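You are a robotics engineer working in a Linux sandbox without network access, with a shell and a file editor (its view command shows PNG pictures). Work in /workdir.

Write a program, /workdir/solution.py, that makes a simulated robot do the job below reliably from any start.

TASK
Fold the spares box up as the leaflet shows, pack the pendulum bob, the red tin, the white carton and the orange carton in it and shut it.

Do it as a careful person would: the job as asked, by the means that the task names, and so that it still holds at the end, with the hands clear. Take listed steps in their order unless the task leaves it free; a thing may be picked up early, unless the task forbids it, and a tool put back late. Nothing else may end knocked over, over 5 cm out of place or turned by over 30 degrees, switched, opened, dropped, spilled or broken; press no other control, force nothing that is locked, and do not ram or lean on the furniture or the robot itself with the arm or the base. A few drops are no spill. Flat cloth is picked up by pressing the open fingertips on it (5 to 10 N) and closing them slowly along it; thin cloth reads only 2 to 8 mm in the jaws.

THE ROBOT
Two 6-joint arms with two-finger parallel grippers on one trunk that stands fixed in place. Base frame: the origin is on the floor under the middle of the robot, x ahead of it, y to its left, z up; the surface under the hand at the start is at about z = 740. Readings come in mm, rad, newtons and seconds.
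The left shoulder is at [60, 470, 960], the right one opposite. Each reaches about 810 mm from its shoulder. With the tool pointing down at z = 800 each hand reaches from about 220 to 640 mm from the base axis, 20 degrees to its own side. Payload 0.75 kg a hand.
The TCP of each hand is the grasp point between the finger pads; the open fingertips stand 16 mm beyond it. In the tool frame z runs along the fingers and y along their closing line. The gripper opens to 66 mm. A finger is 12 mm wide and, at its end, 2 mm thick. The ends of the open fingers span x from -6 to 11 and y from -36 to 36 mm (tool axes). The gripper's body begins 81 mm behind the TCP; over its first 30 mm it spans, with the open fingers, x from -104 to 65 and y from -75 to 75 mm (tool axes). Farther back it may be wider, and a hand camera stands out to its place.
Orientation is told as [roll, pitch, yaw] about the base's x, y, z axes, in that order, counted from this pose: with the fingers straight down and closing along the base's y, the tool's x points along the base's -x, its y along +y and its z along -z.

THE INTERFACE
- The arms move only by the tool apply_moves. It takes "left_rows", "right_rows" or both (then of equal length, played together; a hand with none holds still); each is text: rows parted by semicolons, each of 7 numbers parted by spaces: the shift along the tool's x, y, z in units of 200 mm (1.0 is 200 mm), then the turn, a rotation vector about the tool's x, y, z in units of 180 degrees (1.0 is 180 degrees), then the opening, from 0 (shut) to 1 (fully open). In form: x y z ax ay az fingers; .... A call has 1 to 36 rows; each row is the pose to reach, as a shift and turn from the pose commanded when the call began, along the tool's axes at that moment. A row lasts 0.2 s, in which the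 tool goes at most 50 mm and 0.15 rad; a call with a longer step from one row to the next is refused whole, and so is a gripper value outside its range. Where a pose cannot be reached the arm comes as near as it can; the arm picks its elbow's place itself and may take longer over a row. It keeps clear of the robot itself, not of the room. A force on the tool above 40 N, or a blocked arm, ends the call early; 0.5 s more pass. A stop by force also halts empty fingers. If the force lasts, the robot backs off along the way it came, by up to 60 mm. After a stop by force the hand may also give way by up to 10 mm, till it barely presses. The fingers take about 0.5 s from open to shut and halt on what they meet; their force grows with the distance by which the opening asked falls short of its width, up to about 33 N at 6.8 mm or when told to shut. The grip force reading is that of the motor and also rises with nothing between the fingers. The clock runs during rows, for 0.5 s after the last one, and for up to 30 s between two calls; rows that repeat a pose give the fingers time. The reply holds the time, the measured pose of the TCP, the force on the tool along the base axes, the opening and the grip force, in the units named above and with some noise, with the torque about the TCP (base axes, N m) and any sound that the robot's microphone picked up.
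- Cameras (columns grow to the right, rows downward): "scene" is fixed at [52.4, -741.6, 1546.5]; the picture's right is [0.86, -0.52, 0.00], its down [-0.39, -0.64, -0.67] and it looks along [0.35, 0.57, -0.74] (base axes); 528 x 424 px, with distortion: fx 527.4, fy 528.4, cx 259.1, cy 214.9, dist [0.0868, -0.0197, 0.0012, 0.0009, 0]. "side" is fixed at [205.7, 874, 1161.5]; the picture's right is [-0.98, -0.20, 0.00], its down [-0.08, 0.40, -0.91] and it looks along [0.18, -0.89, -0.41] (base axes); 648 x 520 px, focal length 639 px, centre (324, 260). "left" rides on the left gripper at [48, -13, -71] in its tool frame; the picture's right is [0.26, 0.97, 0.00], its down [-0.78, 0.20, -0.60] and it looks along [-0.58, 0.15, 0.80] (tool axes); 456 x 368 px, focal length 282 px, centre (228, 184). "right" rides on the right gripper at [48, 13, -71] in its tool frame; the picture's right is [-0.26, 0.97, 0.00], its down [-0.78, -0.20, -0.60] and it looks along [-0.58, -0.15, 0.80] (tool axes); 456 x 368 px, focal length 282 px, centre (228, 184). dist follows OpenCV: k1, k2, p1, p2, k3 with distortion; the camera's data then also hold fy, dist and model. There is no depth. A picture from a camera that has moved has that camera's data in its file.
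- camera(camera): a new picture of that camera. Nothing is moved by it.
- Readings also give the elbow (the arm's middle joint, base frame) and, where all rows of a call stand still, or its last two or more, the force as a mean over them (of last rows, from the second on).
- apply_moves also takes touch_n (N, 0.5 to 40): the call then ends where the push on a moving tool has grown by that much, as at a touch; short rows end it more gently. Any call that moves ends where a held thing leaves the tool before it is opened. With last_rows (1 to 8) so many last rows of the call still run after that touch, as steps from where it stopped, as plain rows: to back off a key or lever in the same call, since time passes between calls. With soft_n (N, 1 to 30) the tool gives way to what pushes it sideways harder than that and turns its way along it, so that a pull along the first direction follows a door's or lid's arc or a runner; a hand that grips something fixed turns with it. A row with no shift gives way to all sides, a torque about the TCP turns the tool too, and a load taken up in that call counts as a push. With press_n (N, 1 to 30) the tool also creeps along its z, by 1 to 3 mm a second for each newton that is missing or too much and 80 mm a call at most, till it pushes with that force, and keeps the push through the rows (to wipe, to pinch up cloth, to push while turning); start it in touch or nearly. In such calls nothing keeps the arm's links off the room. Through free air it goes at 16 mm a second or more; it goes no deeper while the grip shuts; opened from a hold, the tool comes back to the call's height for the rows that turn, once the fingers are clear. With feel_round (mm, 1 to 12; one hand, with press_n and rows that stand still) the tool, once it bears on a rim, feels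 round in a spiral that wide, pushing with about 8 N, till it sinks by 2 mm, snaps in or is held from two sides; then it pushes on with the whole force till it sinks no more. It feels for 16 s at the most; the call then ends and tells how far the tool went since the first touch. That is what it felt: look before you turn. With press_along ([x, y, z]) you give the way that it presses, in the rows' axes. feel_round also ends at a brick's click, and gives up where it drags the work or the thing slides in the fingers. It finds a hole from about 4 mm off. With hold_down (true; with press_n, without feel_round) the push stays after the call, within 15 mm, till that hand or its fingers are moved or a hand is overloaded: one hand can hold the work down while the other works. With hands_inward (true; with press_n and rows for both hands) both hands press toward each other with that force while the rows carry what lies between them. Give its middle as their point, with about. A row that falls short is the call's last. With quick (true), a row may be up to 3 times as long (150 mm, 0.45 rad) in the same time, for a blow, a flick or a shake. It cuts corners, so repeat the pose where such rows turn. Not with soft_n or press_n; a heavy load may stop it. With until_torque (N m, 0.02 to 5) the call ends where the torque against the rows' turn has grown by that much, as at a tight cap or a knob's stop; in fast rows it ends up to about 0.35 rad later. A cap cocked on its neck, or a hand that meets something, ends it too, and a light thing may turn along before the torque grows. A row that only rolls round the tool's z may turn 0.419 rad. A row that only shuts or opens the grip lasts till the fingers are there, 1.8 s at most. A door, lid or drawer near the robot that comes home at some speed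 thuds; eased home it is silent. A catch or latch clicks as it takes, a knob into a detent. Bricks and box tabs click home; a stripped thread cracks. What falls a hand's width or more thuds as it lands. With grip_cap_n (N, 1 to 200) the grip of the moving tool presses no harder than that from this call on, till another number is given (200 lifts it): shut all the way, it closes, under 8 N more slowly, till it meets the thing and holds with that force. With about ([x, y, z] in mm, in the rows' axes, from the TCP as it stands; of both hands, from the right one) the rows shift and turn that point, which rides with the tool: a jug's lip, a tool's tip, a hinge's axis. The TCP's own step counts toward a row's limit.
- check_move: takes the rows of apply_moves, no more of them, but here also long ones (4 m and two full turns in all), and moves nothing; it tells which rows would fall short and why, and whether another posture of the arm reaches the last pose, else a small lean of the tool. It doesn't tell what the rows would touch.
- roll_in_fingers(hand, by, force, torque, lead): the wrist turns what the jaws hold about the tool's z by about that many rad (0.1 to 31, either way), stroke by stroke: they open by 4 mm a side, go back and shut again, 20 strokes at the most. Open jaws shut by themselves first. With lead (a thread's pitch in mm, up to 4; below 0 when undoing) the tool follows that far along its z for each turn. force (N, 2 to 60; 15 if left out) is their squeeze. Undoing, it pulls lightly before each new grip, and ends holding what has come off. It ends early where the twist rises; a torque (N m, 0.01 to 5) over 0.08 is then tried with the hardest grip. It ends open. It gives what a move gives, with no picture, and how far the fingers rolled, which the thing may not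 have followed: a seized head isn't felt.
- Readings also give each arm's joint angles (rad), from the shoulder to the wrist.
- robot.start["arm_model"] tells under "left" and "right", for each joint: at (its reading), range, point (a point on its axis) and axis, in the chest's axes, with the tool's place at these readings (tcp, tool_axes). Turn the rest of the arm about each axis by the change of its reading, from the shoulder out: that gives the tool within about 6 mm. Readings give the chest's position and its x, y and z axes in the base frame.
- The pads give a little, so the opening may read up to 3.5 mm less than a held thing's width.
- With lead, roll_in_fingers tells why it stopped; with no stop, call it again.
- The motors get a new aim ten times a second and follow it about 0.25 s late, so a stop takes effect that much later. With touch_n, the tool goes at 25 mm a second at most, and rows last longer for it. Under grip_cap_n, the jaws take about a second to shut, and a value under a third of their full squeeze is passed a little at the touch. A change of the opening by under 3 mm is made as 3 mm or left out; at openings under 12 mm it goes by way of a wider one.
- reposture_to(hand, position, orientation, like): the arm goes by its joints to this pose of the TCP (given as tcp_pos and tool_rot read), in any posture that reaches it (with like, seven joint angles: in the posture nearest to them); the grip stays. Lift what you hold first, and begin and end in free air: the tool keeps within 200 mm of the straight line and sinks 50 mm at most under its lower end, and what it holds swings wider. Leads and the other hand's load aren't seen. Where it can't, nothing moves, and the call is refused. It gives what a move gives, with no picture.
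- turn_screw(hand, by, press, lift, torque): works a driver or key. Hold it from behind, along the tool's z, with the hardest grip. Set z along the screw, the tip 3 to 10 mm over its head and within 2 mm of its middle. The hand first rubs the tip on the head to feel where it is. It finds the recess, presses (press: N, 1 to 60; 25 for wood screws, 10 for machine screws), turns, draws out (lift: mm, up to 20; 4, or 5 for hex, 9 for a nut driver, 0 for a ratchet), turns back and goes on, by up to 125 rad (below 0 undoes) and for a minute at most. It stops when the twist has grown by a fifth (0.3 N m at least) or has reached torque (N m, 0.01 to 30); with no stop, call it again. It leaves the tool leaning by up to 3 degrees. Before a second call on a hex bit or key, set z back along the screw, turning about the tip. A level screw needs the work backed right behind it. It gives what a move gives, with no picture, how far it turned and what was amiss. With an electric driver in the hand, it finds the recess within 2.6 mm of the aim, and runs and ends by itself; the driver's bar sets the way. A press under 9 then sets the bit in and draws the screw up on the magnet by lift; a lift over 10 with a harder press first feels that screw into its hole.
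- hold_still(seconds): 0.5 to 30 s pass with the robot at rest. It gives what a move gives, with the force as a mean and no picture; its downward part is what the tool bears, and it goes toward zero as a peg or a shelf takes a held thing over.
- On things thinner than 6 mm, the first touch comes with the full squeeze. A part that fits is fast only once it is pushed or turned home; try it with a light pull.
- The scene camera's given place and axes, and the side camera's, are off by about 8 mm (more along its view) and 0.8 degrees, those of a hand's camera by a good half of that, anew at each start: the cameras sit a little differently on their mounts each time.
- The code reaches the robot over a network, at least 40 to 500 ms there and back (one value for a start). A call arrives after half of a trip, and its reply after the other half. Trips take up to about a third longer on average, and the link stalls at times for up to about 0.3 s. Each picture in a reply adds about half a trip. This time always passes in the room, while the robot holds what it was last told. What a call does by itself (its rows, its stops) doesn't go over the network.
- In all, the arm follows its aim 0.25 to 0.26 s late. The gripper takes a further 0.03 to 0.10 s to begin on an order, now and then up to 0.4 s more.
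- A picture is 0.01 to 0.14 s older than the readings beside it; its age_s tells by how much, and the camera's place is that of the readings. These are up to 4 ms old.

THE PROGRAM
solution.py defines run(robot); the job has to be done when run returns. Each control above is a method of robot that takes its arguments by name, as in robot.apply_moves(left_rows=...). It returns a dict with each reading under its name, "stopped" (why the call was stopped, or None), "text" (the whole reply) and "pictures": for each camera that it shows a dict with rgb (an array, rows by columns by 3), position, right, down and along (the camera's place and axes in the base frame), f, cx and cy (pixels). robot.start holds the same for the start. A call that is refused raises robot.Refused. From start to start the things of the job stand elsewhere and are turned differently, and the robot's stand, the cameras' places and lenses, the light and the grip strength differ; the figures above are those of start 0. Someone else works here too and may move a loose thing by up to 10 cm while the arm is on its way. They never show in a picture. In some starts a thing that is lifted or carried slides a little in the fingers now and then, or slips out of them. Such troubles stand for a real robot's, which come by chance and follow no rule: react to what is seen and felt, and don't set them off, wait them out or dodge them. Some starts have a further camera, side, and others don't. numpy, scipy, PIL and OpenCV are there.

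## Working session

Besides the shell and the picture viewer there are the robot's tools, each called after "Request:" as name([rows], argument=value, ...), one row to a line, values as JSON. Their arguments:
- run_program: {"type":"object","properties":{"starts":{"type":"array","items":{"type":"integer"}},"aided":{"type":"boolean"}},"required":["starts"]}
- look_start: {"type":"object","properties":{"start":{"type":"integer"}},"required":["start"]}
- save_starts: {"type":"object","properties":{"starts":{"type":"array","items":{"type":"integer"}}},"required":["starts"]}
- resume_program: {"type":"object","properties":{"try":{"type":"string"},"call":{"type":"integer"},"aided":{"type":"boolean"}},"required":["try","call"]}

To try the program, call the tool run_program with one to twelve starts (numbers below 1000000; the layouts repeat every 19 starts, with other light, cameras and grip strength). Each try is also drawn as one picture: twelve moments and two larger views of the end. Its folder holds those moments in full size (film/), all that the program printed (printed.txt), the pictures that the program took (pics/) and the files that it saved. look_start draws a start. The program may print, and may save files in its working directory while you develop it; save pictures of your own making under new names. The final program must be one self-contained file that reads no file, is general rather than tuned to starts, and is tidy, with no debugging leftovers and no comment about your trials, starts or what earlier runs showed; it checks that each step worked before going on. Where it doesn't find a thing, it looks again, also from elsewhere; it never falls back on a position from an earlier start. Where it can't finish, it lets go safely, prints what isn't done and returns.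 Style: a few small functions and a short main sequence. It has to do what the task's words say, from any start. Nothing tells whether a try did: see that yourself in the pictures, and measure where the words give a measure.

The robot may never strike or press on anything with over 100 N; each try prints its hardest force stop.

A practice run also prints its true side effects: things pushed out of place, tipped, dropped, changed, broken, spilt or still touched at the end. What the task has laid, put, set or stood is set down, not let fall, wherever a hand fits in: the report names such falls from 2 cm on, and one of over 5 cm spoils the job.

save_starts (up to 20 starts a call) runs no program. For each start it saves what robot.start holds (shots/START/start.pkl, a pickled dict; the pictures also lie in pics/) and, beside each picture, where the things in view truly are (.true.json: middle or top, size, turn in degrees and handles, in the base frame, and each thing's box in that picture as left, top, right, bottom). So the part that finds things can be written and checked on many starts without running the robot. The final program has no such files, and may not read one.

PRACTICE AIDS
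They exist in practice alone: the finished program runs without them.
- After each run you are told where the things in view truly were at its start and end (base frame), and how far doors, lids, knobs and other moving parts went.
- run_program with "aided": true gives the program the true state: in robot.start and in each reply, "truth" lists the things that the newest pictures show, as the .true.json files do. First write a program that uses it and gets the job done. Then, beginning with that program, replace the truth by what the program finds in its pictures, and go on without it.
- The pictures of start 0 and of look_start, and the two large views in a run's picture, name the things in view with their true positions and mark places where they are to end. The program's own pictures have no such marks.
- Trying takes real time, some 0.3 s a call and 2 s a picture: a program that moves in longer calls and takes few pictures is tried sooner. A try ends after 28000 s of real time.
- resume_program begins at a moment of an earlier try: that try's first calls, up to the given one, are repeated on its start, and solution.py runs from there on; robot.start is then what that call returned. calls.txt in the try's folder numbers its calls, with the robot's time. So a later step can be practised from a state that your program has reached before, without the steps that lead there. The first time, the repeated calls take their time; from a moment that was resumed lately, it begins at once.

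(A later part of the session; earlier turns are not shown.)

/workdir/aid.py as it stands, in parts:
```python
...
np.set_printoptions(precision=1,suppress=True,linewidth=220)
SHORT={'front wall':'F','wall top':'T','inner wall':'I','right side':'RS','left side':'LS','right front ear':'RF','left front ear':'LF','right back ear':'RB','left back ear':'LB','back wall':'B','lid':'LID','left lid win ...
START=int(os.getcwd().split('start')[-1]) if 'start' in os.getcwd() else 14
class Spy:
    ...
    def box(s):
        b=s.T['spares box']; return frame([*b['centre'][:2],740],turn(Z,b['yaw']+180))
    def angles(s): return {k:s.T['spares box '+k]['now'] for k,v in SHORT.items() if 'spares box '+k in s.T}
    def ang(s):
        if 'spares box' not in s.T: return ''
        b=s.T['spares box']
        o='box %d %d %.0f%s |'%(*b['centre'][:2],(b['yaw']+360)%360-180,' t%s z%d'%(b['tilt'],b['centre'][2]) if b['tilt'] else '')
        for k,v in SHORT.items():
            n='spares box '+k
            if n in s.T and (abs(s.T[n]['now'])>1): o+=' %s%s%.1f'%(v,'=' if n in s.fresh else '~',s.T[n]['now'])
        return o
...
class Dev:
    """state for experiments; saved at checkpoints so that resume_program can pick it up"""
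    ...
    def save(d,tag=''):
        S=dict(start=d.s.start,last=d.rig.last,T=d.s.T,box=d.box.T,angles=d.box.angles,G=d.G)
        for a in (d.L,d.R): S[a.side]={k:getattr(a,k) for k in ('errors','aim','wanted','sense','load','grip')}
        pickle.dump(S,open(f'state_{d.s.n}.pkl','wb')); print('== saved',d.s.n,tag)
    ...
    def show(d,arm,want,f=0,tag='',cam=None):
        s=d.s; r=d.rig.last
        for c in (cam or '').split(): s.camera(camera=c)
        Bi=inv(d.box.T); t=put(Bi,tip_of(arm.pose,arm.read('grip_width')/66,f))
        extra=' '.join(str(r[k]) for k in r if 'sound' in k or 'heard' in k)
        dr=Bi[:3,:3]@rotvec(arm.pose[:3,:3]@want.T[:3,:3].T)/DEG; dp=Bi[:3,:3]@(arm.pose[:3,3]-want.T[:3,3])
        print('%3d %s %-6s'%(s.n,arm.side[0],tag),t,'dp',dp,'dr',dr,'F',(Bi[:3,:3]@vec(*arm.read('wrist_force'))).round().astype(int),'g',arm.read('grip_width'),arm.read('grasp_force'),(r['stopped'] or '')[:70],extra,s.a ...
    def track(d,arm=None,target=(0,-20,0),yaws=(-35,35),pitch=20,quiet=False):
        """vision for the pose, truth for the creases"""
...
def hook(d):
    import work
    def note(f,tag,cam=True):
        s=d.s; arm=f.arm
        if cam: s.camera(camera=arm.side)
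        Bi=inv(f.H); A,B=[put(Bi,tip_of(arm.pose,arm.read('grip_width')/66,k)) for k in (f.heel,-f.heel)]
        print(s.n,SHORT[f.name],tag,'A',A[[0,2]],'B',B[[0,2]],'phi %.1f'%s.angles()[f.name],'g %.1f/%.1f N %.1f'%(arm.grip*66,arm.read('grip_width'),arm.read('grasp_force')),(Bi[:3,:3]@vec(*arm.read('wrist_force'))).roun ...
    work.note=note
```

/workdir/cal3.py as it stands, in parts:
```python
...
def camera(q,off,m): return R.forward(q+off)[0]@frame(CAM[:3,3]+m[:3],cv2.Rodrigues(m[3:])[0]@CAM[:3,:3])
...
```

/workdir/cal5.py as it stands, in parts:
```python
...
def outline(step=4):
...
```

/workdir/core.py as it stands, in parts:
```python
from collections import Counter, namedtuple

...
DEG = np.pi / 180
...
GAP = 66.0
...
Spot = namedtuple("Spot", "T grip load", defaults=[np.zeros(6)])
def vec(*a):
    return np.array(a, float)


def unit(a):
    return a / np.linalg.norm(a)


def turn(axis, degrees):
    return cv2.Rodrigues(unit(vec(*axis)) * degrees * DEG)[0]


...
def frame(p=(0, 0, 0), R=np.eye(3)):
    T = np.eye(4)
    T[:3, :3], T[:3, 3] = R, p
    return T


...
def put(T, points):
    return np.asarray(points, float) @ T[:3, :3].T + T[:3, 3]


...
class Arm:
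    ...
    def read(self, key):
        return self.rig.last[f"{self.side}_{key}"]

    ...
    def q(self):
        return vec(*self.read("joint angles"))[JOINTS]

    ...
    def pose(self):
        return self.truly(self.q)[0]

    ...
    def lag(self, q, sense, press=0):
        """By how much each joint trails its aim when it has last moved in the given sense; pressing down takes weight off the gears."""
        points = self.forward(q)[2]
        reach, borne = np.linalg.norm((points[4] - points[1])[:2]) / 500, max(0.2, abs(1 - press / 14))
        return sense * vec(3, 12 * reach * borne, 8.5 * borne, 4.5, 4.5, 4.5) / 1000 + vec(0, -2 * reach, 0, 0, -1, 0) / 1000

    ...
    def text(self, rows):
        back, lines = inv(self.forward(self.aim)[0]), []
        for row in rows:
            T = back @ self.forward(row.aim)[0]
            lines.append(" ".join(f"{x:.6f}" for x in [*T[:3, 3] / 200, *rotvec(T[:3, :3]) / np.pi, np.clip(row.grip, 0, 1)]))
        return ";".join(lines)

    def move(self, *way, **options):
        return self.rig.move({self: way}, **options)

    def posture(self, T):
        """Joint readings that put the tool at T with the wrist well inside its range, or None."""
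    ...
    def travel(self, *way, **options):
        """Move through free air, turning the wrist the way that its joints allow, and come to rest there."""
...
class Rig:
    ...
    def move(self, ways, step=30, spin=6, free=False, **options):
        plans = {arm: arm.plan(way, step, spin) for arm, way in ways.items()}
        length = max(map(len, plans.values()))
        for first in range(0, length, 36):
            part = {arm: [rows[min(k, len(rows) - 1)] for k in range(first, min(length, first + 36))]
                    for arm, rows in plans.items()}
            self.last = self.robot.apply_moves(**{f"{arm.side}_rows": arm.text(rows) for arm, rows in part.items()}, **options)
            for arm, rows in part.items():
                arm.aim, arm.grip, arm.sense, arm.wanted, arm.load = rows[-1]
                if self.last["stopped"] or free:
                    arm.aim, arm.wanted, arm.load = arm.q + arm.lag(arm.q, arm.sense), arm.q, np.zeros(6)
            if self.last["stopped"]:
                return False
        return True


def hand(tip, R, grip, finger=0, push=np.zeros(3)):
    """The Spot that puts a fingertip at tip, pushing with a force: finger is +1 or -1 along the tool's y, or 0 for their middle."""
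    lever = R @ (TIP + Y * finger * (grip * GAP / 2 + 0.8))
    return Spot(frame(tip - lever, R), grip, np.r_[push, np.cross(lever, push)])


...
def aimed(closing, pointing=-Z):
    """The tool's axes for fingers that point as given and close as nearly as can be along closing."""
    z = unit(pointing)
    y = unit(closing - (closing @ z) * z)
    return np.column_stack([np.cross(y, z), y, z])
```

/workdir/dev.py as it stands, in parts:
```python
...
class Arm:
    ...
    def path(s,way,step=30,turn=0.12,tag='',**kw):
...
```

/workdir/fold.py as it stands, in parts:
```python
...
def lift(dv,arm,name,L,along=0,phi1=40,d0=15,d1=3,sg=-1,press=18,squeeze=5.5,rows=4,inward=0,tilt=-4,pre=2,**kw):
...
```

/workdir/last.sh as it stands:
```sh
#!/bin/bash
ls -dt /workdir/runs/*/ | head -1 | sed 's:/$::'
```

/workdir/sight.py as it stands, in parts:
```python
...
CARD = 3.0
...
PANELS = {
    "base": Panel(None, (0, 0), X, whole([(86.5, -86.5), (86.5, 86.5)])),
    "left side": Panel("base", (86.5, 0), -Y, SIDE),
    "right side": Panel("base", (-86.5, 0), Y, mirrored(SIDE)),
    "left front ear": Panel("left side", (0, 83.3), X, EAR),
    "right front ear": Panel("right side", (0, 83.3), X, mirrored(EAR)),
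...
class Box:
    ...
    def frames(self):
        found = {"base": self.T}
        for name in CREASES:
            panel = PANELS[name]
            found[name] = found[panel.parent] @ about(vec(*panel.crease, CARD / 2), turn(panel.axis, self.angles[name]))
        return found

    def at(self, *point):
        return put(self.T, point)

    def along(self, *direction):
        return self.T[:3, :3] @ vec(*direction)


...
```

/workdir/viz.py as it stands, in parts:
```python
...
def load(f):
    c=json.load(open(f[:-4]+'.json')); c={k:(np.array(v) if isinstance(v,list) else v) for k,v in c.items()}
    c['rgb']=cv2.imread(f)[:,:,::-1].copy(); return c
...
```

View /workdir/v/a.png

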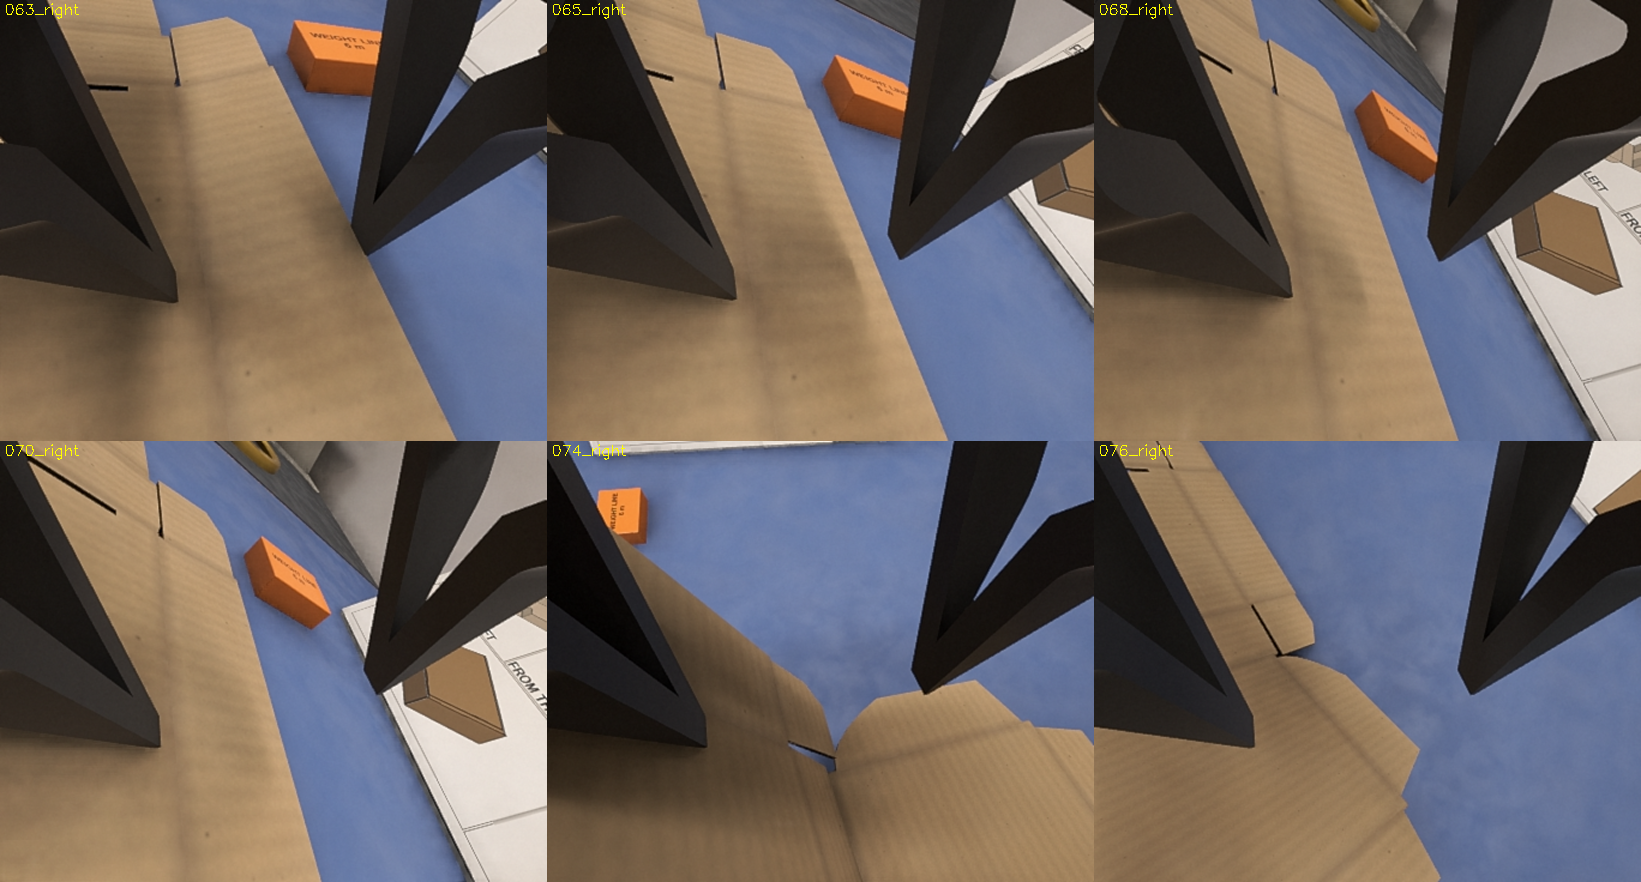

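```bash
cd /workdir; cat > solution.py <<'E'
import sys; sys.path.insert(0,'/workdir')
from aid import *
@guard
def run(s):
    for k in range(5):
        s.camera(camera='right'); s.camera(camera='side'); print(s.T['spares box'],s.ang())
        r=s.apply_moves(right_rows='0 0.04 -0.06 0 0 0 1;0 0.04 -0.06 0 0 0 1'); print(r['right_tcp_pos'],r['right_wrist_force'],r['stopped'])
E
```

```text
(no output)
```

Request:
resume_program(try="037_start14", call=53, aided=true)

```text
start 14: the program ran to its end; ended at 97 s after 15 calls; force stops 0; side effects: wp is still touched; picture: runs/038_start14/film.png
truly, at the start (base frame, mm): spares box middle [365.0, -130.0, 741.0], turned 171.0 degrees; pendulum bob middle [343.0, 99.0, 749.0], turned -134.0 degrees; spares box inside top [365.0, -131.0, 743.0], turned 171.0 degrees; red tin middle [439.0, 160.0, 749.0], turned 12.0 degrees; white carton middle [322.0, 244.0, 749.0], turned 73.0 degrees; orange carton middle [583.0, -30.0, 750.0], turned -1.0 degrees; spares box right side middle [255.0, -112.0, 741.0], turned to 0.0 degrees (shut 90.0, open 0.0); spares box back wall middle [348.0, -240.0, 741.0], turned to -0.0 degrees (shut 90.0, open 0.0); spares box front wall middle [382.0, -20.0, 741.0], turned to -0.0 degrees (shut 90.0, open 0.0); spares box right back ear middle [238.0, -222.0, 741.0], turned to 0.0 degrees (shut 90.0, open 0.0); spares box left side middle [475.0, -147.0, 741.0], turned to 0.0 degrees (shut 90.0, open 0.0); spares box right front ear middle [273.0, -1.0, 741.0], turned to -0.0 degrees (shut 90.0, open 0.0); spares box wall top middle [387.0, 8.0, 741.0], turned to -0.0 degrees (shut 90.0, open 0.0); spares box left back ear middle [458.0, -256.0, 741.0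], turned to 0.0 degrees (shut 90.0, open 0.0); spares box inner wall middle [391.0, 35.0, 741.0], turned to 0.0 degrees (shut 90.0, open 0.0); spares box left front ear middle [492.0, -36.0, 741.0], turned to -0.0 degrees (shut 90.0, open 0.0)
truly, at the end (base frame, mm): spares box middle [332.0, -144.0, 778.0], turned -179.0 degrees; pendulum bob middle [343.0, 99.0, 749.0], turned -134.0 degrees; spares box inside top [332.0, -146.0, 780.0], turned -179.0 degrees; red tin middle [439.0, 160.0, 749.0], turned 12.0 degrees; white carton middle [322.0, 244.0, 749.0], turned 73.0 degrees; orange carton middle [583.0, -30.0, 750.0], turned -1.0 degrees; spares box left side middle [442.0, -142.0, 764.0], turned to 3.8 degrees (shut 90.0, open 0.0); spares box left back ear middle [443.0, -253.0, 762.0], turned to 0.1 degrees (shut 90.0, open 0.0); spares box back wall middle [333.0, -255.0, 776.0], turned to -1.5 degrees (shut 90.0, open 0.0); spares box left front ear middle [440.0, -30.0, 766.0], turned to 0.0 degrees (shut 90.0, open 0.0); spares box front wall middle [330.0, -33.0, 780.0], turned to 0.1 degrees (shut 90.0, open 0.0); spares box wall top middle [330.0, -5.0, 781.0], turned to -0.0 degrees (shut 90.0, open 0.0); spares box right side middle [222.0, -146.0, 795.0], turned to 0.1 degrees (shut 90.0, open 0.0); spares box left lid wing middle [434.0, -363.0, 756.0], turned to 0.0 degrees (shut 90.0, open 0.0); spares box inner wall middle [330.0, 22.0, 781.0], turned to -0.0 degrees (shut 90.0, open 0.0); pendulum spider middle [452.0, 330.0, 765.0], turned -92.0 degrees
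truly, parts that move: spares box right side turns from 90 (shut) to 0 (open) degrees: 0 at the start, 0 to 0.1 on the way, 0.1 at the end; spares box back wall turns from 90 (shut) to 0 (open) degrees: -0 at the start, -1.5 to 0.2 on the way, -1.5 at the end; spares box front wall turns from 90 (shut) to 0 (open) degrees: -0 at the start, -0 to 0.1 on the way, 0.1 at the end; spares box right back ear turns from 90 (shut) to 0 (open) degrees: 0 at the start, 0 to 0.1 on the way, 0.1 at the end; spares box left side turns from 90 (shut) to 0 (open) degrees: 0 at the start, 0 to 16.6 on the way, 3.8 at the end; spares box right front ear turns from 90 (shut) to 0 (open) degrees: -0 at the start, -0 to -0 on the way, 0 at the end; spares box wall top turns from 90 (shut) to 0 (open) degrees: -0 at the start, -0 to -0 on the way, -0 at the end; spares box left back ear turns from 90 (shut) to 0 (open) degrees: 0 at the start, 0 to 0.1 on the way, 0.1 at the end
```

```bash
cd /workdir; cat $(./last.sh)/log.txt | cut -c1-200
```

```text
{'name': 'spares box', 'centre': [395.0, -144.0, 750.0], 'size': [173.0, 173.0, 3.0], 'yaw': -179.0, 'tilt': 3, 'foot_top_z': [744.0, 755.0]} box 395 -144 1 t3 z750 | LS=3.8
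[457.7, -139.6, 784.4] [8.4, 9.1, -9.5] None
{'name': 'spares box', 'centre': [386.0, -141.0, 758.0], 'size': [173.0, 173.0, 3.0], 'yaw': -179.0, 'tilt': 5, 'foot_top_z': [749.0, 768.0]} box 386 -141 1 t5 z758 | LS=3.8
[444.4, -141.0, 787.6] [8.3, 8.9, -10.7] None
{'name': 'spares box', 'centre': [373.0, -142.0, 764.0], 'size': [173.0, 173.0, 3.0], 'yaw': -179.0, 'tilt': 6, 'foot_top_z': [752.0, 776.0]} box 373 -142 1 t6 z764 | LS=3.8 B=-1.4
[429.1, -141.8, 790.1] [7.3, 9.9, -9.4] None
{'name': 'spares box', 'centre': [358.0, -143.0, 769.0], 'size': [173.0, 173.0, 3.0], 'yaw': -179.0, 'tilt': 7, 'foot_top_z': [755.0, 782.0]} box 358 -143 1 t7 z769 | LS=3.8 B=-1.5
[415.0, -142.9, 793.9] [6.2, 9.6, -8.8] None
{'name': 'spares box', 'centre': [345.0, -143.0, 774.0], 'size': [173.0, 173.0, 3.0], 'yaw': -179.0, 'tilt': 8, 'foot_top_z': [759.0, 789.0]} box 345 -143 1 t8 z774 | LS=3.8 B=-1.5
[402.0, -143.1, 798.0] [5.8, 8.2, -10.0] None
```

```bash
cd /workdir
python3 - <<'E'
s=open('core.py').read()
old=s[s.index('        length = max(map(len, plans.values()))'):s.index('def hand(tip')]
new='''        done, length = 0, max(map(len, plans.values()))
        while done < length:
            part = {arm: [rows[min(k, len(rows) - 1)] for k in range(done, min(length, done + 36))] for arm, rows in plans.items()}
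            self.last = self.robot.apply_moves(**{f"{arm.side}_rows": arm.text(rows) for arm, rows in part.items()}, **options)
            stopped, count = self.last["stopped"], min(36, length - done)
            slipped = re.search(r"row (\\d+).*held thing", stopped or "")
            if slipped:
                print("SLIP", stopped)
                stopped, count = None, int(slipped[1])
            done += count
            for arm, rows in part.items():
                arm.aim, arm.grip, arm.sense, arm.wanted, arm.load = rows[count - 1]
                if stopped or free and done == length:
                    arm.aim, arm.wanted, arm.load = arm.q + arm.lag(arm.q, arm.sense), arm.q, np.zeros(6)
            if stopped:
                return False
        return True


'''
s=s.replace(old,new).replace("from collections import","import re\nfrom collections import")
open('core.py','w').write(s)
E
cat > work.py <<'E'
from look import *

LIFTS = {"left side": (86.5, -30, 49.5), "right side": (-86.5, -30, 49.5), "left lid wing": (82, -235, 42),
         "right lid wing": (-82, -235, 42), "lid flap": (0, -299.7, 41.3)}
WIDEST = GAP + 1.6
note = lambda *a, **k: None


def lean(toward, degrees):
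    """The way that fingers point when they lean by so much from straight down, their tips toward a direction."""
    return unit(toward) * np.sin(degrees * DEG) - Z * np.cos(degrees * DEG)


def cos_sin(degrees):
    return np.cos(degrees * DEG), np.sin(degrees * DEG)


class Straddle:
    """A hand astride a crease: the heel finger pins the flat card inside it, the other one works the panel outside."""

    def __init__(self, arm, box, name):
        *place, self.length = LIFTS[name]
        out = np.cross(Z, PANELS[name].axis)
        self.arm, self.name, self.out = arm, name, box.along(*out)
        self.H = box.T @ frame((*place, 0), np.column_stack([out, np.cross(Z, out), Z]))
        twists = {}
        for self.heel in (1, -1):
            postures = [arm.posture(self.spot(10, tilt, 60).T) for tilt in (-4, 45)]
            twists[self.heel] = max(9 if q is None else abs(q[5]) for q in postures)
        self.heel = min(twists, key=twists.get)

    def axes(self, tilt):
        return aimed(-self.heel * self.out, lean(self.out, tilt))

    def spot(self, inside, tilt, width, squeeze=0, height=CARD, press=0, pull=0):
        push = -Z * press * np.interp(tilt, (20, 45), (1, 0.7)) - self.out * pull
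        spot = hand(put(self.H, (-inside, 0, height)), self.axes(tilt), max(width - 1.6, 0) / GAP, self.heel, push)
        return spot._replace(grip=max(spot.grip - squeeze / GAP, 0))

    def edge(self, inside, angle):
        """How far the panel's edge is from the heel, and at what tilt."""
        c, s = cos_sin(angle)
        x, z = inside + self.length * c + 1.5 * s, self.length * s - 1.5 * c - 1.5
        return np.hypot(x, z), np.arctan2(z, x) / DEG

    def set_down(self, inside, tilt, width):
        self.arm.travel(self.spot(inside, tilt, width, height=75))
        return self.arm.move(*[self.spot(inside, tilt, width, 0, *down) for down in ((12, 0), (CARD, 0), (CARD, 14))], step=14)

    def let_go(self, inside, tilt):
        width, grip = self.arm.read("grip_width") + 1.6, self.arm.grip
        up = self.spot(inside + 4, tilt, WIDEST, height=9)
        self.arm.move(self.spot(inside, tilt, width)._replace(grip=grip), self.spot(inside, tilt, width, height=6)._replace(grip=grip),
                      up, up, step=8)
        note(self, "open")
        self.arm.move(up._replace(T=frame(Z * 55) @ up.T @ frame(-Z * 25)), free=True)


def pinch_up(fingers, pull=5, last=7):
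    """Pinch a flat panel between its edge and the heel, and roll the hand over the heel."""
    arm, length = fingers.arm, fingers.length
    first = min(WIDEST - length - 4, 16)
    fingers.set_down(first, -4, first + length + 4)
    note(fingers, "press")
    arm.move(*[fingers.spot(first + (last - first) * t, -4 + 1.5 * t, length + (first + 4) * (1 - t) + last * t, 4 * t, press=18, pull=pull * t)
               for t in np.linspace(0.2, 1, 5)])
    note(fingers, "pinch")
    for angle in (5, 11, 18, 26, 35, 45):
        tighter = arm.read("grasp_force") < 11.5 and arm.read("grip_width") + 1.6 > length + 1
        width, tilt = fingers.edge(last, angle)
        arm.move(fingers.spot(last, tilt, width, press=18, pull=pull)._replace(grip=arm.grip - tighter * 3.1 / GAP))
        note(fingers, angle)
        if arm.read("grasp_force") < 2:
            break
    fingers.let_go(last, tilt)


def bend_on(fingers, angle, goal):
    """Bend on a panel that already stands up: the fingers carry its edge till it is steep enough to slide, and then shut on it."""
    arm, length = fingers.arm, fingers.length
    inside = min(WIDEST - 6 - length * np.cos(angle * DEG), length + 7)
    inside = inside if inside > length + 3 else min(inside, length - 10)
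    fingers.set_down(inside, -2, min(WIDEST, inside + length * np.cos(angle * DEG) + 12))
    note(fingers, "press")
    overlap, way, tilt = length * np.sin(angle * DEG) - 1, [], -2
    for bend in np.arange(angle, goal + 1, 5):
        (reach, rise), (c, s) = fingers.edge(inside, bend), cos_sin(bend)
        sliding = bend - tilt > 35
        if sliding:
            lever = np.interp(bend, (50, 110), (0, 24))
            tilt = min(45, max(tilt if bend < 110 else 0, np.arctan2(lever * s - 1.5 * c - 1.5, inside + lever * c + 1.5 * s) / DEG))
        else:
            tilt = rise - np.arcsin(min(overlap / reach, 1)) / DEG
        width = reach * np.cos((rise - tilt) * DEG)
        if tilt > 47 or width < 1:
            break
        if bend > 90 + tilt:
            width = (inside * s + 1.5 + 1.5 * c) / np.sin((bend - tilt) * DEG) if bend < 165 else inside + 24 * c
        way.append(fingers.spot(inside, tilt, width, 1 if sliding else 4, press=17, pull=3))
    arm.move(way[0], way[0], step=1.5)
    note(fingers, "pinch")
    for k in range(1, len(way), 7):
        arm.move(*way[k:k + 7], spin=7.5)
        note(fingers, k)
    fingers.let_go(inside, min(tilt, 45))


def sweep(fingers, angle, goal):
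    """Push a raised panel over with the outer finger while the other hand holds the blank."""
    arm, length = fingers.arm, fingers.length

    def spot(bend, clear=0, lift=0, push=1):
        c, s = cos_sin(bend)
        lever = np.interp(bend, (angle, 100), (length, length - 12))
        x, z = (length if bend < 90 else lever) * c + 1.5 * s, max(length * s - 12, 2) if bend < 90 else lever * s + 1.5 - 1.5 * c
        force = push * fingers.H[:3, :3] @ (vec(-s, 0, c) * 5.5 - X * np.interp(bend, (30, 60), (5, 0)))
        return hand(put(fingers.H, (x + clear, 0, z + lift)), fingers.axes(0), 0.5, -fingers.heel, force)
    arm.travel(spot(angle, 7, 80, 0))
    arm.move(spot(angle, 7, 0, 0), spot(angle, 0, 0, 0), step=14)
    way = [spot(bend) for bend in np.linspace(angle, goal, 21)]
    for k in range(0, 21, 7):
        arm.move(*way[k:k + 7])
        note(fingers, k)
    arm.move(*[spot(bend, push=0) for bend in np.linspace(goal, 60, 8)], spot(60, 5, 60, 0), free=True)


def hold(arm, box, place, back, slant=40, press=15):
    """Pin the base with the shut fingertips, the hand leaning back out of the way."""
    back = box.along(*back, 0)
    R = aimed(np.cross(Z, back), lean(-back, slant))
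    R = min((R, R @ turn(Z, 180)), key=lambda axes: -axes[2, 0])
    spot = lambda height, force=0: hand(box.at(*place, height), R, 0.3, 0, -Z * force)
    arm.travel(spot(95))
    arm.move(spot(15), spot(5), spot(5, press), step=20)
    return spot
E
cat > solution.py <<'E'
import sys; sys.path.insert(0,'/workdir')
from aid import *
from work import *
@guard
def run(s):
    d=Dev(s,('026_start14',41)); R,L=d.R,d.L; hook(d)
    hold(L,d.box,(0,60),(0,1)); d.track(target=(0,-70,0))
    for name in ('left side','right side'):
      for k in range(3):
        a=d.box.angles[name]; f=Straddle(R,d.box,name)
        if a>68: break
        pinch_up(f) if a<8 else sweep(f,a,137)
        d.track(target=(0,-70,0)); d.save()
E
```

```text
(no output)
```

Request:
resume_program(try="026_start14", call=41, aided=true)

```text
start 14: the program ran to its end; ended at 236 s after 115 calls; force stops 1, the hardest at 40 N; side effects: wp is still touched; picture: runs/039_start14/film.png
truly, at the start (base frame, mm): spares box middle [365.0, -130.0, 741.0], turned 171.0 degrees; pendulum bob middle [343.0, 99.0, 749.0], turned -134.0 degrees; spares box inside top [365.0, -131.0, 743.0], turned 171.0 degrees; red tin middle [439.0, 160.0, 749.0], turned 12.0 degrees; white carton middle [322.0, 244.0, 749.0], turned 73.0 degrees; orange carton middle [583.0, -30.0, 750.0], turned -1.0 degrees; spares box right side middle [255.0, -112.0, 741.0], turned to 0.0 degrees (shut 90.0, open 0.0); spares box back wall middle [348.0, -240.0, 741.0], turned to -0.0 degrees (shut 90.0, open 0.0); spares box front wall middle [382.0, -20.0, 741.0], turned to -0.0 degrees (shut 90.0, open 0.0); spares box right back ear middle [238.0, -222.0, 741.0], turned to 0.0 degrees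 (shut 90.0, open 0.0); spares box left side middle [475.0, -147.0, 741.0], turned to 0.0 degrees (shut 90.0, open 0.0); spares box right front ear middle [273.0, -1.0, 741.0], turned to -0.0 degrees (shut 90.0, open 0.0); spares box wall top middle [387.0, 8.0, 741.0], turned to -0.0 degrees (shut 90.0, open 0.0); spares box left back ear middle [458.0, -256.0, 741.0], turned to 0.0 degrees (shut 90.0, open 0.0); spares box inner wall middle [391.0, 35.0, 741.0], turned to 0.0 degrees (shut 90.0, open 0.0); spares box left front ear middle [492.0, -36.0, 741.0], turned to -0.0 degrees (shut 90.0, open 0.0)
truly, at the end (base frame, mm): spares box middle [388.0, -145.0, 741.0], turned 176.0 degrees; pendulum bob middle [343.0, 99.0, 749.0], turned -134.0 degrees; spares box inside top [388.0, -147.0, 743.0], turned 176.0 degrees; red tin middle [439.0, 160.0, 749.0], turned 12.0 degrees; white carton middle [322.0, 244.0, 749.0], turned 73.0 degrees; orange carton middle [583.0, -30.0, 750.0], turned -1.0 degrees; spares box front wall middle [396.0, -34.0, 742.0], turned to 0.3 degrees (shut 90.0, open 0.0); spares box wall top middle [398.0, -6.0, 742.0], turned to -0.0 degrees (shut 90.0, open 0.0); spares box inner wall middle [399.0, 21.0, 742.0], turned to -0.0 degrees (shut 90.0, open 0.0); spares box left front ear middle [493.0, -40.0, 763.0], turned to 0.0 degrees (shut 90.0, open 0.0); spares box right front ear middle [285.0, -26.0, 746.0], turned to 0.0 degrees (shut 90.0, open 0.0); spares box left side middle [486.0, -152.0, 763.0], turned to 62.6 degrees (shut 90.0, open 0.0); spares box right side middle [278.0, -138.0, 746.0], turned to 11.6 degrees (shut 90.0, open 0.0); spares box back wall middle [380.0, -256.0, 741.0], turned to -0.0 degrees (shut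 90.0, open 0.0); spares box left back ear middle [478.0, -262.0, 763.0], turned to 0.2 degrees (shut 90.0, open 0.0); spares box right back ear middle [270.0, -248.0, 746.0], turned to 0.2 degrees (shut 90.0, open 0.0)
truly, parts that move: spares box right side turns from 90 (shut) to 0 (open) degrees: 0 at the start, 0 to 32.6 on the way, 11.6 at the end; spares box back wall turns from 90 (shut) to 0 (open) degrees: -0 at the start, -0 to 0.3 on the way, -0 at the end; spares box front wall turns from 90 (shut) to 0 (open) degrees: -0 at the start, -0 to 0.4 on the way, 0.3 at the end; spares box right back ear turns from 90 (shut) to 0 (open) degrees: 0 at the start, 0 to 0.2 on the way, 0.2 at the end; spares box left side turns from 90 (shut) to 0 (open) degrees: 0 at the start, 0 to 123.8 on the way, 62.6 at the end; spares box right front ear turns from 90 (shut) to 0 (open) degrees: -0 at the start, -0 to 0.1 on the way, 0 at the end; spares box wall top turns from 90 (shut) to 0 (open) degrees: -0 at the start, -0 to -0 on the way, -0 at the end; spares box left back ear turns from 90 (shut) to 0 (open) degrees: 0 at the start, 0 to 0.3 on the way, 0.2 at the end
```

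```bash
cd /workdir; cat $(./last.sh)/log.txt | cut -c1-260
```

```text
 47 track [-0.2 -0.5  0.3 -0.   0.1 -0.1] 440 {} box 397 -143 1 |
50 LS press A [-13.8   3.7] B [52.2 -0.7] phi 0.0 g 66.0/64.5 N 0.0 [ 2  2 18] 397 -143 1  
52 LS pinch A [-6.4  2.7] B [49.1  0.4] phi 0.6 g 50.9/54.0 N 10.3 [14  5 13] 397 -143 1  
54 LS 5 A [-5.2  2.2] B [47.7  3.6] phi 4.7 g 47.8/51.3 N 10.5 [14  6 14] 397 -143 1  
56 LS 11 A [-1.5  3. ] B [45.2  8.2] phi 9.1 g 44.7/45.4 N 3.9 [18  8 11] 395 -143 0  
58 LS 18 A [-1.6  3.3] B [44.3 13.4] phi 15.1 g 44.7/45.4 N 3.7 [19  8 10] 394 -143 0  
60 LS 26 A [-1.8  3.6] B [42.5 19.3] phi 21.7 g 44.7/45.4 N 3.9 [16  9 11] 394 -143 0  
62 LS 35 A [-2.3  3.5] B [37.  23.9] phi 6.5 g 44.7/42.7 N 0.1 [12  7  9] 394 -143 0  
64 LS open A [-12.7   9.3] B [47.1 40.8] phi 6.5 g 66.0/65.9 N 0.1 [-1 -1 -7] 394 -143 0  
 69 track [-0.3 -0.5  0.6  0.1  0.  -0.2] 467 {'LS': 0.2} box 394 -143 0 | LS=6.6
== saved 69 
72 LS press A [-14.2   4.1] B [51.7 -0.3] phi 6.6 g 66.0/64.5 N 0.1 [-5 -3 17] 394 -143 0  
74 LS pinch A [-6.3  2.8] B [48.8  0.5] phi 7.1 g 50.9/53.5 N 9.5 [17  9 13] 394 -143 0  
76 LS 5 A [-5.1  2.4] B [47.5  3.5] phi 11.3 g 47.8/51.0 N 10.4 [17  8 12] 393 -144 0  
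78 LS 11 A [-3.3  2.7] B [46.3  8.5] phi 16.8 g 44.7/48.3 N 10.2 [17 10 12] 393 -144 -1 
80 LS 18 A [-3.6  2.7] B [44.6 13.4] phi 23.0 g 44.7/47.8 N 10.2 [16 10 10] 393 -144 -1 
82 LS 26 A [-3.9  3.1] B [42.4 19.4] phi 30.0 g 44.7/47.5 N 8.8 [17  9  9] 392 -144 -1 
84 LS 35 A [-2.7  3.4] B [40.4 26. ] phi 38.3 g 44.7/47.0 N 6.1 [15  9  8] 392 -144 -1 
86 LS 45 A [-1.9  4.3] B [36.3 32.6] phi 41.0 g 44.7/46.2 N 4.8 [12  8  7] 391 -144 -1 
88 LS open A [-8.2  8.9] B [45.9 49.4] phi 16.4 g 66.0/65.9 N 0.0 [ 1 -2 -7] 391 -144 -1 
 93 track [ 0.2 -0.2  0.4  0.   0.1 -0.3] 479 {'LS': -0.0} box 391 -144 -1 | LS=16.4
== saved 93 
97 LS 0 A [-0.1 28.6] B [35.3 28.6] phi 35.9 g 33.0/33.8 N 2.5 [21  9 -6] 387 -145 -3 
99 LS 7 A [-33.8  40.5] B [ 1.3 40.6] phi 79.8 g 33.0/33.5 N 1.8 [15  6 -2] 383 -146 -5 
101 LS 14 A [-60.8  28.3] B [-26.   28.4] phi 123.8 g 33.0/33.2 N 1.1 [12  7  1] 383 -146 -5 
106 track [ 0.5 -0.1  0.6 -0.1 -0.  -0.1] 405 {'LS': 0.8} box 383 -146 -5 | LS=62.8
== saved 106 
109 RS press A [-13.5   5.1] B [52.4  0.6] phi 0.1 g 66.0/64.5 N 0.0 [ 2  7 19] 383 -146 -5 
111 RS pinch A [-4.2  3.4] B [50.   1.2] phi 0.6 g 50.9/52.7 N 5.8 [ 9  8 18] 383 -146 -5 
113 RS 5 A [-3.9  2.8] B [50.1  4. ] phi 4.6 g 47.8/52.4 N 15.8 [ 9 10 20] 383 -146 -5 
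115 RS 11 A [-4.5  3.5] B [48.8  9.4] phi 10.3 g 47.8/52.1 N 15.0 [11 10 20] 383 -146 -5 
117 RS 18 A [-4.1  3.3] B [47.9 15.2] phi 17.3 g 47.8/51.8 N 14.1 [13 12 22] 383 -146 -5 
119 RS 26 A [-4.4  3.3] B [45.8 20.9] phi 24.4 g 47.8/51.6 N 13.4 [13 11 22] 384 -146 -5 
121 RS 35 A [-3.9  3.8] B [42.3 27.7] phi 32.6 g 47.8/50.5 N 9.4 [15 12 22] 384 -146 -5 
123 RS 45 A [-0.8  4.3] B [39.8 29. ] phi 11.6 g 44.7/45.9 N 0.1 [-6 -8  1] 385 -145 -5 stopped in row 2 (right hand): the force on the tool passed its limit at 40 N (the readings are from after the stop); the commanded pose is now the measured one
125 RS open A [-7.5  8.4] B [46.3 48.7] phi 11.6 g 66.0/65.6 N 0.1 [-7 -9 -9] 385 -145 -5 
130 track [ 0.1  0.2  0.2  0.1 -0.   0.4] 470 {'RS': 0.3, 'LS': 0.1} box 385 -145 -5 | RS=11.6 LS=62.7
== saved 130 
134 RS 0 A [-3.6 37.8] B [30.9 37. ] phi 11.6 g 33.0/32.9 N 0.0 [ 1  1 -9] 387 -145 -4 
136 RS 7 A [-35.7  49.8] B [-1.2 49.1] phi 11.6 g 33.0/32.9 N 0.1 [6 8 2] 387 -145 -4 
138 RS 14 A [-56.7  35.6] B [-22.2  35.4] phi 11.6 g 33.0/32.9 N 0.0 [6 8 4] 387 -145 -4 
143 track [-0.4 -0.3  0.5 -0.   0.1 -0.3] 392 {'RS': 0.8, 'LS': 0.7} box 387 -145 -4 | RS=11.6 LS=62.6
== saved 143 
147 RS 0 A [-4.  37.3] B [30.5 36.7] phi 11.6 g 33.0/32.9 N 0.1 [ 1  0 -8] 388 -145 -4 
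149 RS 7 A [-35.9  49.9] B [-1.4 49.4] phi 11.6 g 33.0/32.9 N 0.0 [7 9 2] 388 -145 -4 
151 RS 14 A [-57.4  34.7] B [-22.9  34.5] phi 11.6 g 33.0/32.9 N 0.1 [5 8 3] 388 -145 -4 
156 track [ 0.1 -0.2  0.4 -0.1  0.   0.2] 383 {'RS': 0.1, 'LS': 0.4} box 388 -145 -4 | RS=11.6 LS=62.6
== saved 156 
```

```bash
cd /workdir
python3 - <<'E'
s=open('core.py').read()
s=s.replace('''                if stopped or free and done == length:
                    arm.aim, arm.wanted, arm.load = arm.q + arm.lag(arm.q, arm.sense), arm.q, np.zeros(6)
''','''                if stopped or free and done == length:
                    arm.aim, arm.wanted, arm.load = arm.q + arm.lag(arm.q, arm.sense) * (not stopped), arm.q, np.zeros(6)
''')
open('core.py','w').write(s)
s=open('work.py').read()
s=s[:s.index('def sweep')]+'''class Pin:
    """A hand that pins the base with its fingertips, leaning back out of the other one's way."""

    def __init__(self, arm, box, place, back, slant, press=16):
        back = box.along(*back, 0)
        R = aimed(np.cross(Z, back), lean(-back, slant))
        self.arm, self.at, self.press = arm, box.at(*place, 0), press
        self.R = min((R, R @ turn(Z, 180)), key=lambda axes: -axes[2, 0])
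        self.height = CARD + 5 * np.sin(slant * DEG)
        arm.travel(self.lifted(95))
        arm.move(self.lifted(10), self.lifted(0), self.against(np.zeros(3)), step=20)

    def lifted(self, height):
        return hand(self.at + Z * (self.height + height), self.R, 0.3)

    def against(self, force):
        """The Spot that takes most of a force which the other hand puts on the blank."""
        return hand(self.at + Z * self.height, self.R, 0.3, 0, -0.7 * force * (1, 1, 0) - Z * self.press)

    def bear(self, arm, way, **options):
        """Let the other arm work along a way, and push back meanwhile."""
        return arm.rig.move({arm: way, self.arm: [self.against(spot.load[:3]) for spot in way]}, **options)

    def leave(self):
        self.arm.move(self.lifted(0), self.lifted(15), self.lifted(110), step=20, free=True)


def sweep(fingers, pin, angle, goal):
    """Push a raised panel over with the outer finger while the other hand holds the blank."""
    arm, length = fingers.arm, fingers.length

    def spot(bend, clear=0, lift=0, push=1):
        c, s = cos_sin(bend)
        lever = np.interp(bend, (angle, 100), (length, length - 12))
        x, z = (length if bend < 90 else lever) * c + 1.5 * s, max(length * s - 13, 2) if bend < 90 else lever * s + 1.5 - 1.5 * c
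        force = push * fingers.H[:3, :3] @ vec(-6.5 * (s if bend > 90 else 1), 0, 6.5 * min(c, 0))
        return hand(put(fingers.H, (x + clear, 0, z + lift)), fingers.axes(0), 0.5, -fingers.heel, force)
    arm.travel(spot(angle, 7, 80, 0))
    arm.move(spot(angle, 7, 0, 0), spot(angle, 0, 0, 0), step=14)
    way = [spot(bend) for bend in np.linspace(angle, goal, 21)]
    for k in range(0, 21, 7):
        pin.bear(arm, way[k:k + 7])
        note(fingers, k)
    pin.bear(arm, [spot(bend, push=0) for bend in np.linspace(goal, 60, 8)])
    arm.move(spot(60, 5, 60, 0), free=True)


def fold_ear(arm, pin, box, name, goal, pointing=-Z, radius=44, give=12):
    """Swing an ear round with the shut fingers, well past its place."""
    side, (u, v) = PANELS[name].parent, np.sign(PANELS[name].outline[0])
    R = aimed(np.cross(Z, pointing - Z * pointing[2] + 0.01 * (box.T[:3, 3] - arm.points[1]) * (1, 1, 0)), pointing)

    def spot(bend, clear=0, lift=0, push=0):
        T = Box(box.T, {side: box.angles[side] - give * np.interp(bend, (100, 160), (0, 1)), name: bend}).frames()[name]
        top = put(T, (132 * u, (83.3 + radius) * v, 1.5 - 10 - clear))
        return hand(top + pointing * 18 + Z * lift, R, 0, 0, T[:3, 2] * push)
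    start = box.angles[name]
    arm.travel(spot(start, 12, 60))
    arm.move(spot(start, 12), spot(start), step=20)
    way = [spot(bend, push=1.5) for bend in np.linspace(start, goal, 21)]
    for k in range(0, 21, 7):
        pin.bear(arm, way[k:k + 7])
        note(name, k)
    pin.bear(arm, [spot(bend) for bend in np.linspace(goal, 110, 5)])
    arm.move(spot(100, 0, 30), spot(100, 0, 70), free=True)
'''
s=s.replace("def pinch_up(fingers, pull=5","def pinch_up(fingers, pull=2")
open('work.py','w').write(s)
s=open('aid.py').read()
s=s.replace("        s=d.s; arm=f.arm\n","""        s=d.s
        if isinstance(f,str):
            s.camera(camera=d.cam); r=d.rig.last; print(s.n,SHORT.get(f,f),tag,*[(d.box.T[:3,:3].T@vec(*a.read('wrist_force'))).round().astype(int) for a in (d.L,d.R)],'gL',d.L.read('grip_width'),d.L.read('grasp_force'),s.ang(),(r['stopped'] or '')[:60],r.get('sound') or ''); return
        arm=f.arm
""").replace("    import work\n","    import work\n    d.cam='side'\n").replace("(d.rig.last['stopped'] or '')[:300])","(d.rig.last['stopped'] or '')[:70])")
open('aid.py','w').write(s)
E
cat > solution.py <<'E'
import sys; sys.path.insert(0,'/workdir')
from aid import *
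from work import *
@guard
def run(s):
    d=Dev(s,('039_start14',106)); R,L=d.R,d.L; hook(d)
    L.move(Spot(frame(Z*60)@L.pose,L.grip),free=True)
    pin=Pin(L,d.box,(0,60),(0,1),40); d.track(target=(0,-70,0))
    for name in ('left side','right side'):
      for k in range(4):
        a=d.box.angles[name]; f=Straddle(R,d.box,name)
        if a>71: break
        pinch_up(f) if a<13 else sweep(f,pin,a,141)
        d.track(target=(0,-70,0))
    d.save()
    for name in ('left back ear','right back ear'):
        fold_ear(R,pin,d.box,name,170); d.track(target=(0,-70,0)); d.save()
E
```

```text
(no output)
```

Request:
resume_program(try="039_start14", call=106, aided=true)

```text
start 14: the program ran to its end; ended at 310 s after 101 calls; force stops 0; side effects: wp is still touched; picture: runs/040_start14/film.png
truly, at the start (base frame, mm): spares box middle [365.0, -130.0, 741.0], turned 171.0 degrees; pendulum bob middle [343.0, 99.0, 749.0], turned -134.0 degrees; spares box inside top [365.0, -131.0, 743.0], turned 171.0 degrees; red tin middle [439.0, 160.0, 749.0], turned 12.0 degrees; white carton middle [322.0, 244.0, 749.0], turned 73.0 degrees; orange carton middle [583.0, -30.0, 750.0], turned -1.0 degrees; spares box right side middle [255.0, -112.0, 741.0], turned to 0.0 degrees (shut 90.0, open 0.0); spares box back wall middle [348.0, -240.0, 741.0], turned to -0.0 degrees (shut 90.0, open 0.0); spares box front wall middle [382.0, -20.0, 741.0], turned to -0.0 degrees (shut 90.0, open 0.0); spares box right back ear middle [238.0, -222.0, 741.0], turned to 0.0 degrees (shut 90.0, open 0.0); spares box left side middle [475.0, -147.0, 741.0], turned to 0.0 degrees (shut 90.0, open 0.0); spares box right front ear middle [273.0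, -1.0, 741.0], turned to -0.0 degrees (shut 90.0, open 0.0); spares box wall top middle [387.0, 8.0, 741.0], turned to -0.0 degrees (shut 90.0, open 0.0); spares box left back ear middle [458.0, -256.0, 741.0], turned to 0.0 degrees (shut 90.0, open 0.0); spares box inner wall middle [391.0, 35.0, 741.0], turned to 0.0 degrees (shut 90.0, open 0.0); spares box left front ear middle [492.0, -36.0, 741.0], turned to -0.0 degrees (shut 90.0, open 0.0)
truly, at the end (base frame, mm): spares box middle [383.0, -143.0, 741.0], turned 176.0 degrees; pendulum bob middle [343.0, 99.0, 749.0], turned -134.0 degrees; spares box inside top [383.0, -144.0, 743.0], turned 176.0 degrees; red tin middle [439.0, 160.0, 749.0], turned 12.0 degrees; white carton middle [322.0, 244.0, 749.0], turned 73.0 degrees; orange carton middle [583.0, -30.0, 750.0], turned -1.0 degrees; spares box front wall middle [391.0, -32.0, 742.0], turned to 0.1 degrees (shut 90.0, open 0.0); spares box wall top middle [393.0, -4.0, 742.0], turned to -0.0 degrees (shut 90.0, open 0.0); spares box inner wall middle [395.0, 24.0, 742.0], turned to -0.0 degrees (shut 90.0, open 0.0); spares box left front ear middle [490.0, -37.0, 762.0], turned to -0.9 degrees (shut 90.0, open 0.0); spares box right front ear middle [292.0, -24.0, 763.0], turned to -0.4 degrees (shut 90.0, open 0.0); spares box left side middle [482.0, -149.0, 763.0], turned to 58.9 degrees (shut 90.0, open 0.0); spares box right side middle [285.0, -136.0, 763.0], turned to 60.6 degrees (shut 90.0, open 0.0); spares box left back ear middle [453.0, -230.0, 777.0], turned to 91.0 degrees (shut 90.0, open 0.0); spares box right back ear middle [303.0, -220.0, 776.0], turned to 90.7 degrees (shut 90.0, open 0.0); spares box back wall middle [376.0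, -254.0, 741.0], turned to 0.0 degrees (shut 90.0, open 0.0)
truly, parts that move: spares box right side turns from 90 (shut) to 0 (open) degrees: 0 at the start, 0 to 140.6 on the way, 60.6 at the end; spares box back wall turns from 90 (shut) to 0 (open) degrees: -0 at the start, -0 to 0.2 on the way, 0 at the end; spares box front wall turns from 90 (shut) to 0 (open) degrees: -0 at the start, -0 to 0.3 on the way, 0.1 at the end; spares box right back ear turns from 90 (shut) to 0 (open) degrees: 0 at the start, -11.2 to 172 on the way, 90.7 at the end; spares box left side turns from 90 (shut) to 0 (open) degrees: 0 at the start, 0 to 136.2 on the way, 58.9 at the end; spares box right front ear turns from 90 (shut) to 0 (open) degrees: -0 at the start, -11.2 to 0.1 on the way, -0.4 at the end; spares box wall top turns from 90 (shut) to 0 (open) degrees: -0 at the start, -0 to -0 on the way, -0 at the end; spares box left back ear turns from 90 (shut) to 0 (open) degrees: 0 at the start, -3.2 to 172 on the way, 91 at the end
```

```bash
cd /workdir; cat $(./last.sh)/log.txt | cut -c1-200
```

```text
113 track [ 0.4 -1.   0.3 -0.   0.   0.1] 402 {'LS': 0.7} box 382 -142 -5 | LS=62.7
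117 LS 0 A [-39.4  31.8] B [-4.6 31. ] phi 100.7 g 33.0/33.2 N 1.8 [15 11 -6] 382 -143 -5 
119 LS 7 A [-53.9  32.9] B [-18.8  32.3] phi 123.6 g 33.0/33.5 N 2.0 [14 10 -3] 381 -143 -5 
121 LS 14 A [-61.5  27.5] B [-26.1  27.6] phi 136.2 g 33.0/33.8 N 2.9 [14  8  2] 381 -143 -6 
127 track [-0.1 -0.9  0.3 -0.   0.   0.5] 397 {'LS': -0.0} box 381 -143 -6 | LS=74.6
130 RS press A [-13.3   5.4] B [52.9  0.5] phi 0.1 g 66.0/64.8 N 0.5 [ 2  5 17] 381 -143 -6 
132 RS pinch A [-2.7  3.8] B [49.9  1.3] phi 0.1 g 50.9/51.0 N 0.0 [ 7  8 10] 381 -143 -6 
134 RS 5 A [-2.3  3.6] B [49.5  4.4] phi 3.9 g 47.8/50.2 N 7.7 [ 7  8 14] 381 -143 -6 
136 RS 11 A [1.5 3.1] B [49.7  8.6] phi 9.2 g 44.7/47.0 N 9.3 [ 9 10 12] 381 -143 -6 
138 RS 18 A [1.1 3.7] B [48.2 14.4] phi 15.5 g 44.7/46.7 N 6.8 [11 12 16] 381 -143 -5 
140 RS 26 A [0.4 4. ] B [45.7 20. ] phi 22.1 g 44.7/46.4 N 6.8 [12 11 15] 381 -143 -5 
142 RS 35 A [0.8 3.9] B [43.4 26. ] phi 30.0 g 44.7/46.4 N 5.8 [14 13 14] 381 -143 -5 
144 RS 45 A [-0.1  4.5] B [38.3 33. ] phi 39.3 g 44.7/46.2 N 5.7 [16 14 13] 381 -143 -5 
146 RS open A [-12.2  11.5] B [42.  51.8] phi 14.7 g 66.0/65.9 N 0.1 [-8 -9 -8] 382 -142 -5 
151 track [-0.2 -1.3  0.5 -0.1 -0.  -0.4] 486 {'RS': -0.6, 'LS': 0.9} box 382 -142 -5 | RS=14.7 LS=74.6
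155 RS 0 A [ 3.5 30.6] B [38.6 30.7] phi 38.3 g 33.0/33.5 N 2.1 [  6   0 -12] 383 -142 -4 
157 RS 7 A [-32.9  48.2] B [ 1.9 48. ] phi 88.6 g 33.0/33.2 N 1.9 [10  9  2] 383 -142 -4 
159 RS 14 A [-56.5  34. ] B [-22.   33.8] phi 126.1 g 33.0/32.9 N 0.6 [6 6 7] 383 -142 -4 
165 track [ 0.8 -0.7  0.2 -0.1  0.1 -0.1] 347 {'RS': -1.0, 'LS': 0.6} box 383 -142 -4 | RS=64.1 LS=74.5
169 RS 0 A [-38.3  38.2] B [-3.5 37.7] phi 101.5 g 33.0/33.2 N 1.8 [ 9 10  2] 383 -142 -4 
171 RS 7 A [-52.2  37.2] B [-17.4  36.8] phi 121.3 g 33.0/33.2 N 2.1 [10  9  3] 383 -142 -4 
173 RS 14 A [-63.3  28.9] B [-28.2  28.6] phi 140.6 g 33.0/33.5 N 2.7 [12 10 12] 383 -142 -4 
179 track [ 0.5 -0.6  0.3 -0.1  0.1  0.1] 341 {'RS': -1.1, 'LS': 0.4} box 383 -142 -4 | RS=75.6 LS=74.5
== saved 179 
183 LB 0 [ 3 -1 13] [11  6 -7] gL 19.7 0.4 box 383 -142 -4 | RS=75.6 LS=83.9 LB=42.7  
185 LB 7 [-5  6 14] [-9 -9  2] gL 19.7 0.6 box 383 -142 -4 | RS=75.6 LS=82.6 LB=119.0  
187 LB 14 [ 3 -2 13] [-12 -11   2] gL 19.7 0.6 box 383 -142 -4 | RS=75.6 LS=53.9 LB=172.0  
193 track [ 0.2 -1.7 -0.1  0.   0.   0. ] 266 {'RS': -1.8, 'LS': 0.4, 'LB': 0.0} box 383 -142 -4 | RS=75.6 LS=58.8 LB=91.0
== saved 193 
197 RB 0 [ 1  1 12] [-8 -7  1] gL 19.7 0.2 box 383 -142 -4 | RS=86.9 LS=58.8 RB=45.4 LB~91.0  
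199 RB 7 [ 5 -3 13] [ -7 -10   2] gL 19.7 0.9 box 383 -142 -4 | RS=87.7 LS=58.8 RB=120.5 LB=91.0  
201 RB 14 [-4  3 14] [3 2 5] gL 19.7 0.1 box 383 -142 -4 | RS=57.1 LS=58.8 RB=172.0 LB=91.0  
207 track [-0.5 -0.1  0.3  0.  -0.1  0.3] 282 {'RS': -0.1, 'LS': 0.4, 'RB': -0.4, 'LB': 0.0} box 383 -143 -4 | RS=60.6 LS=58.9 RB=90.7 LB=91.0
== saved 207 
```

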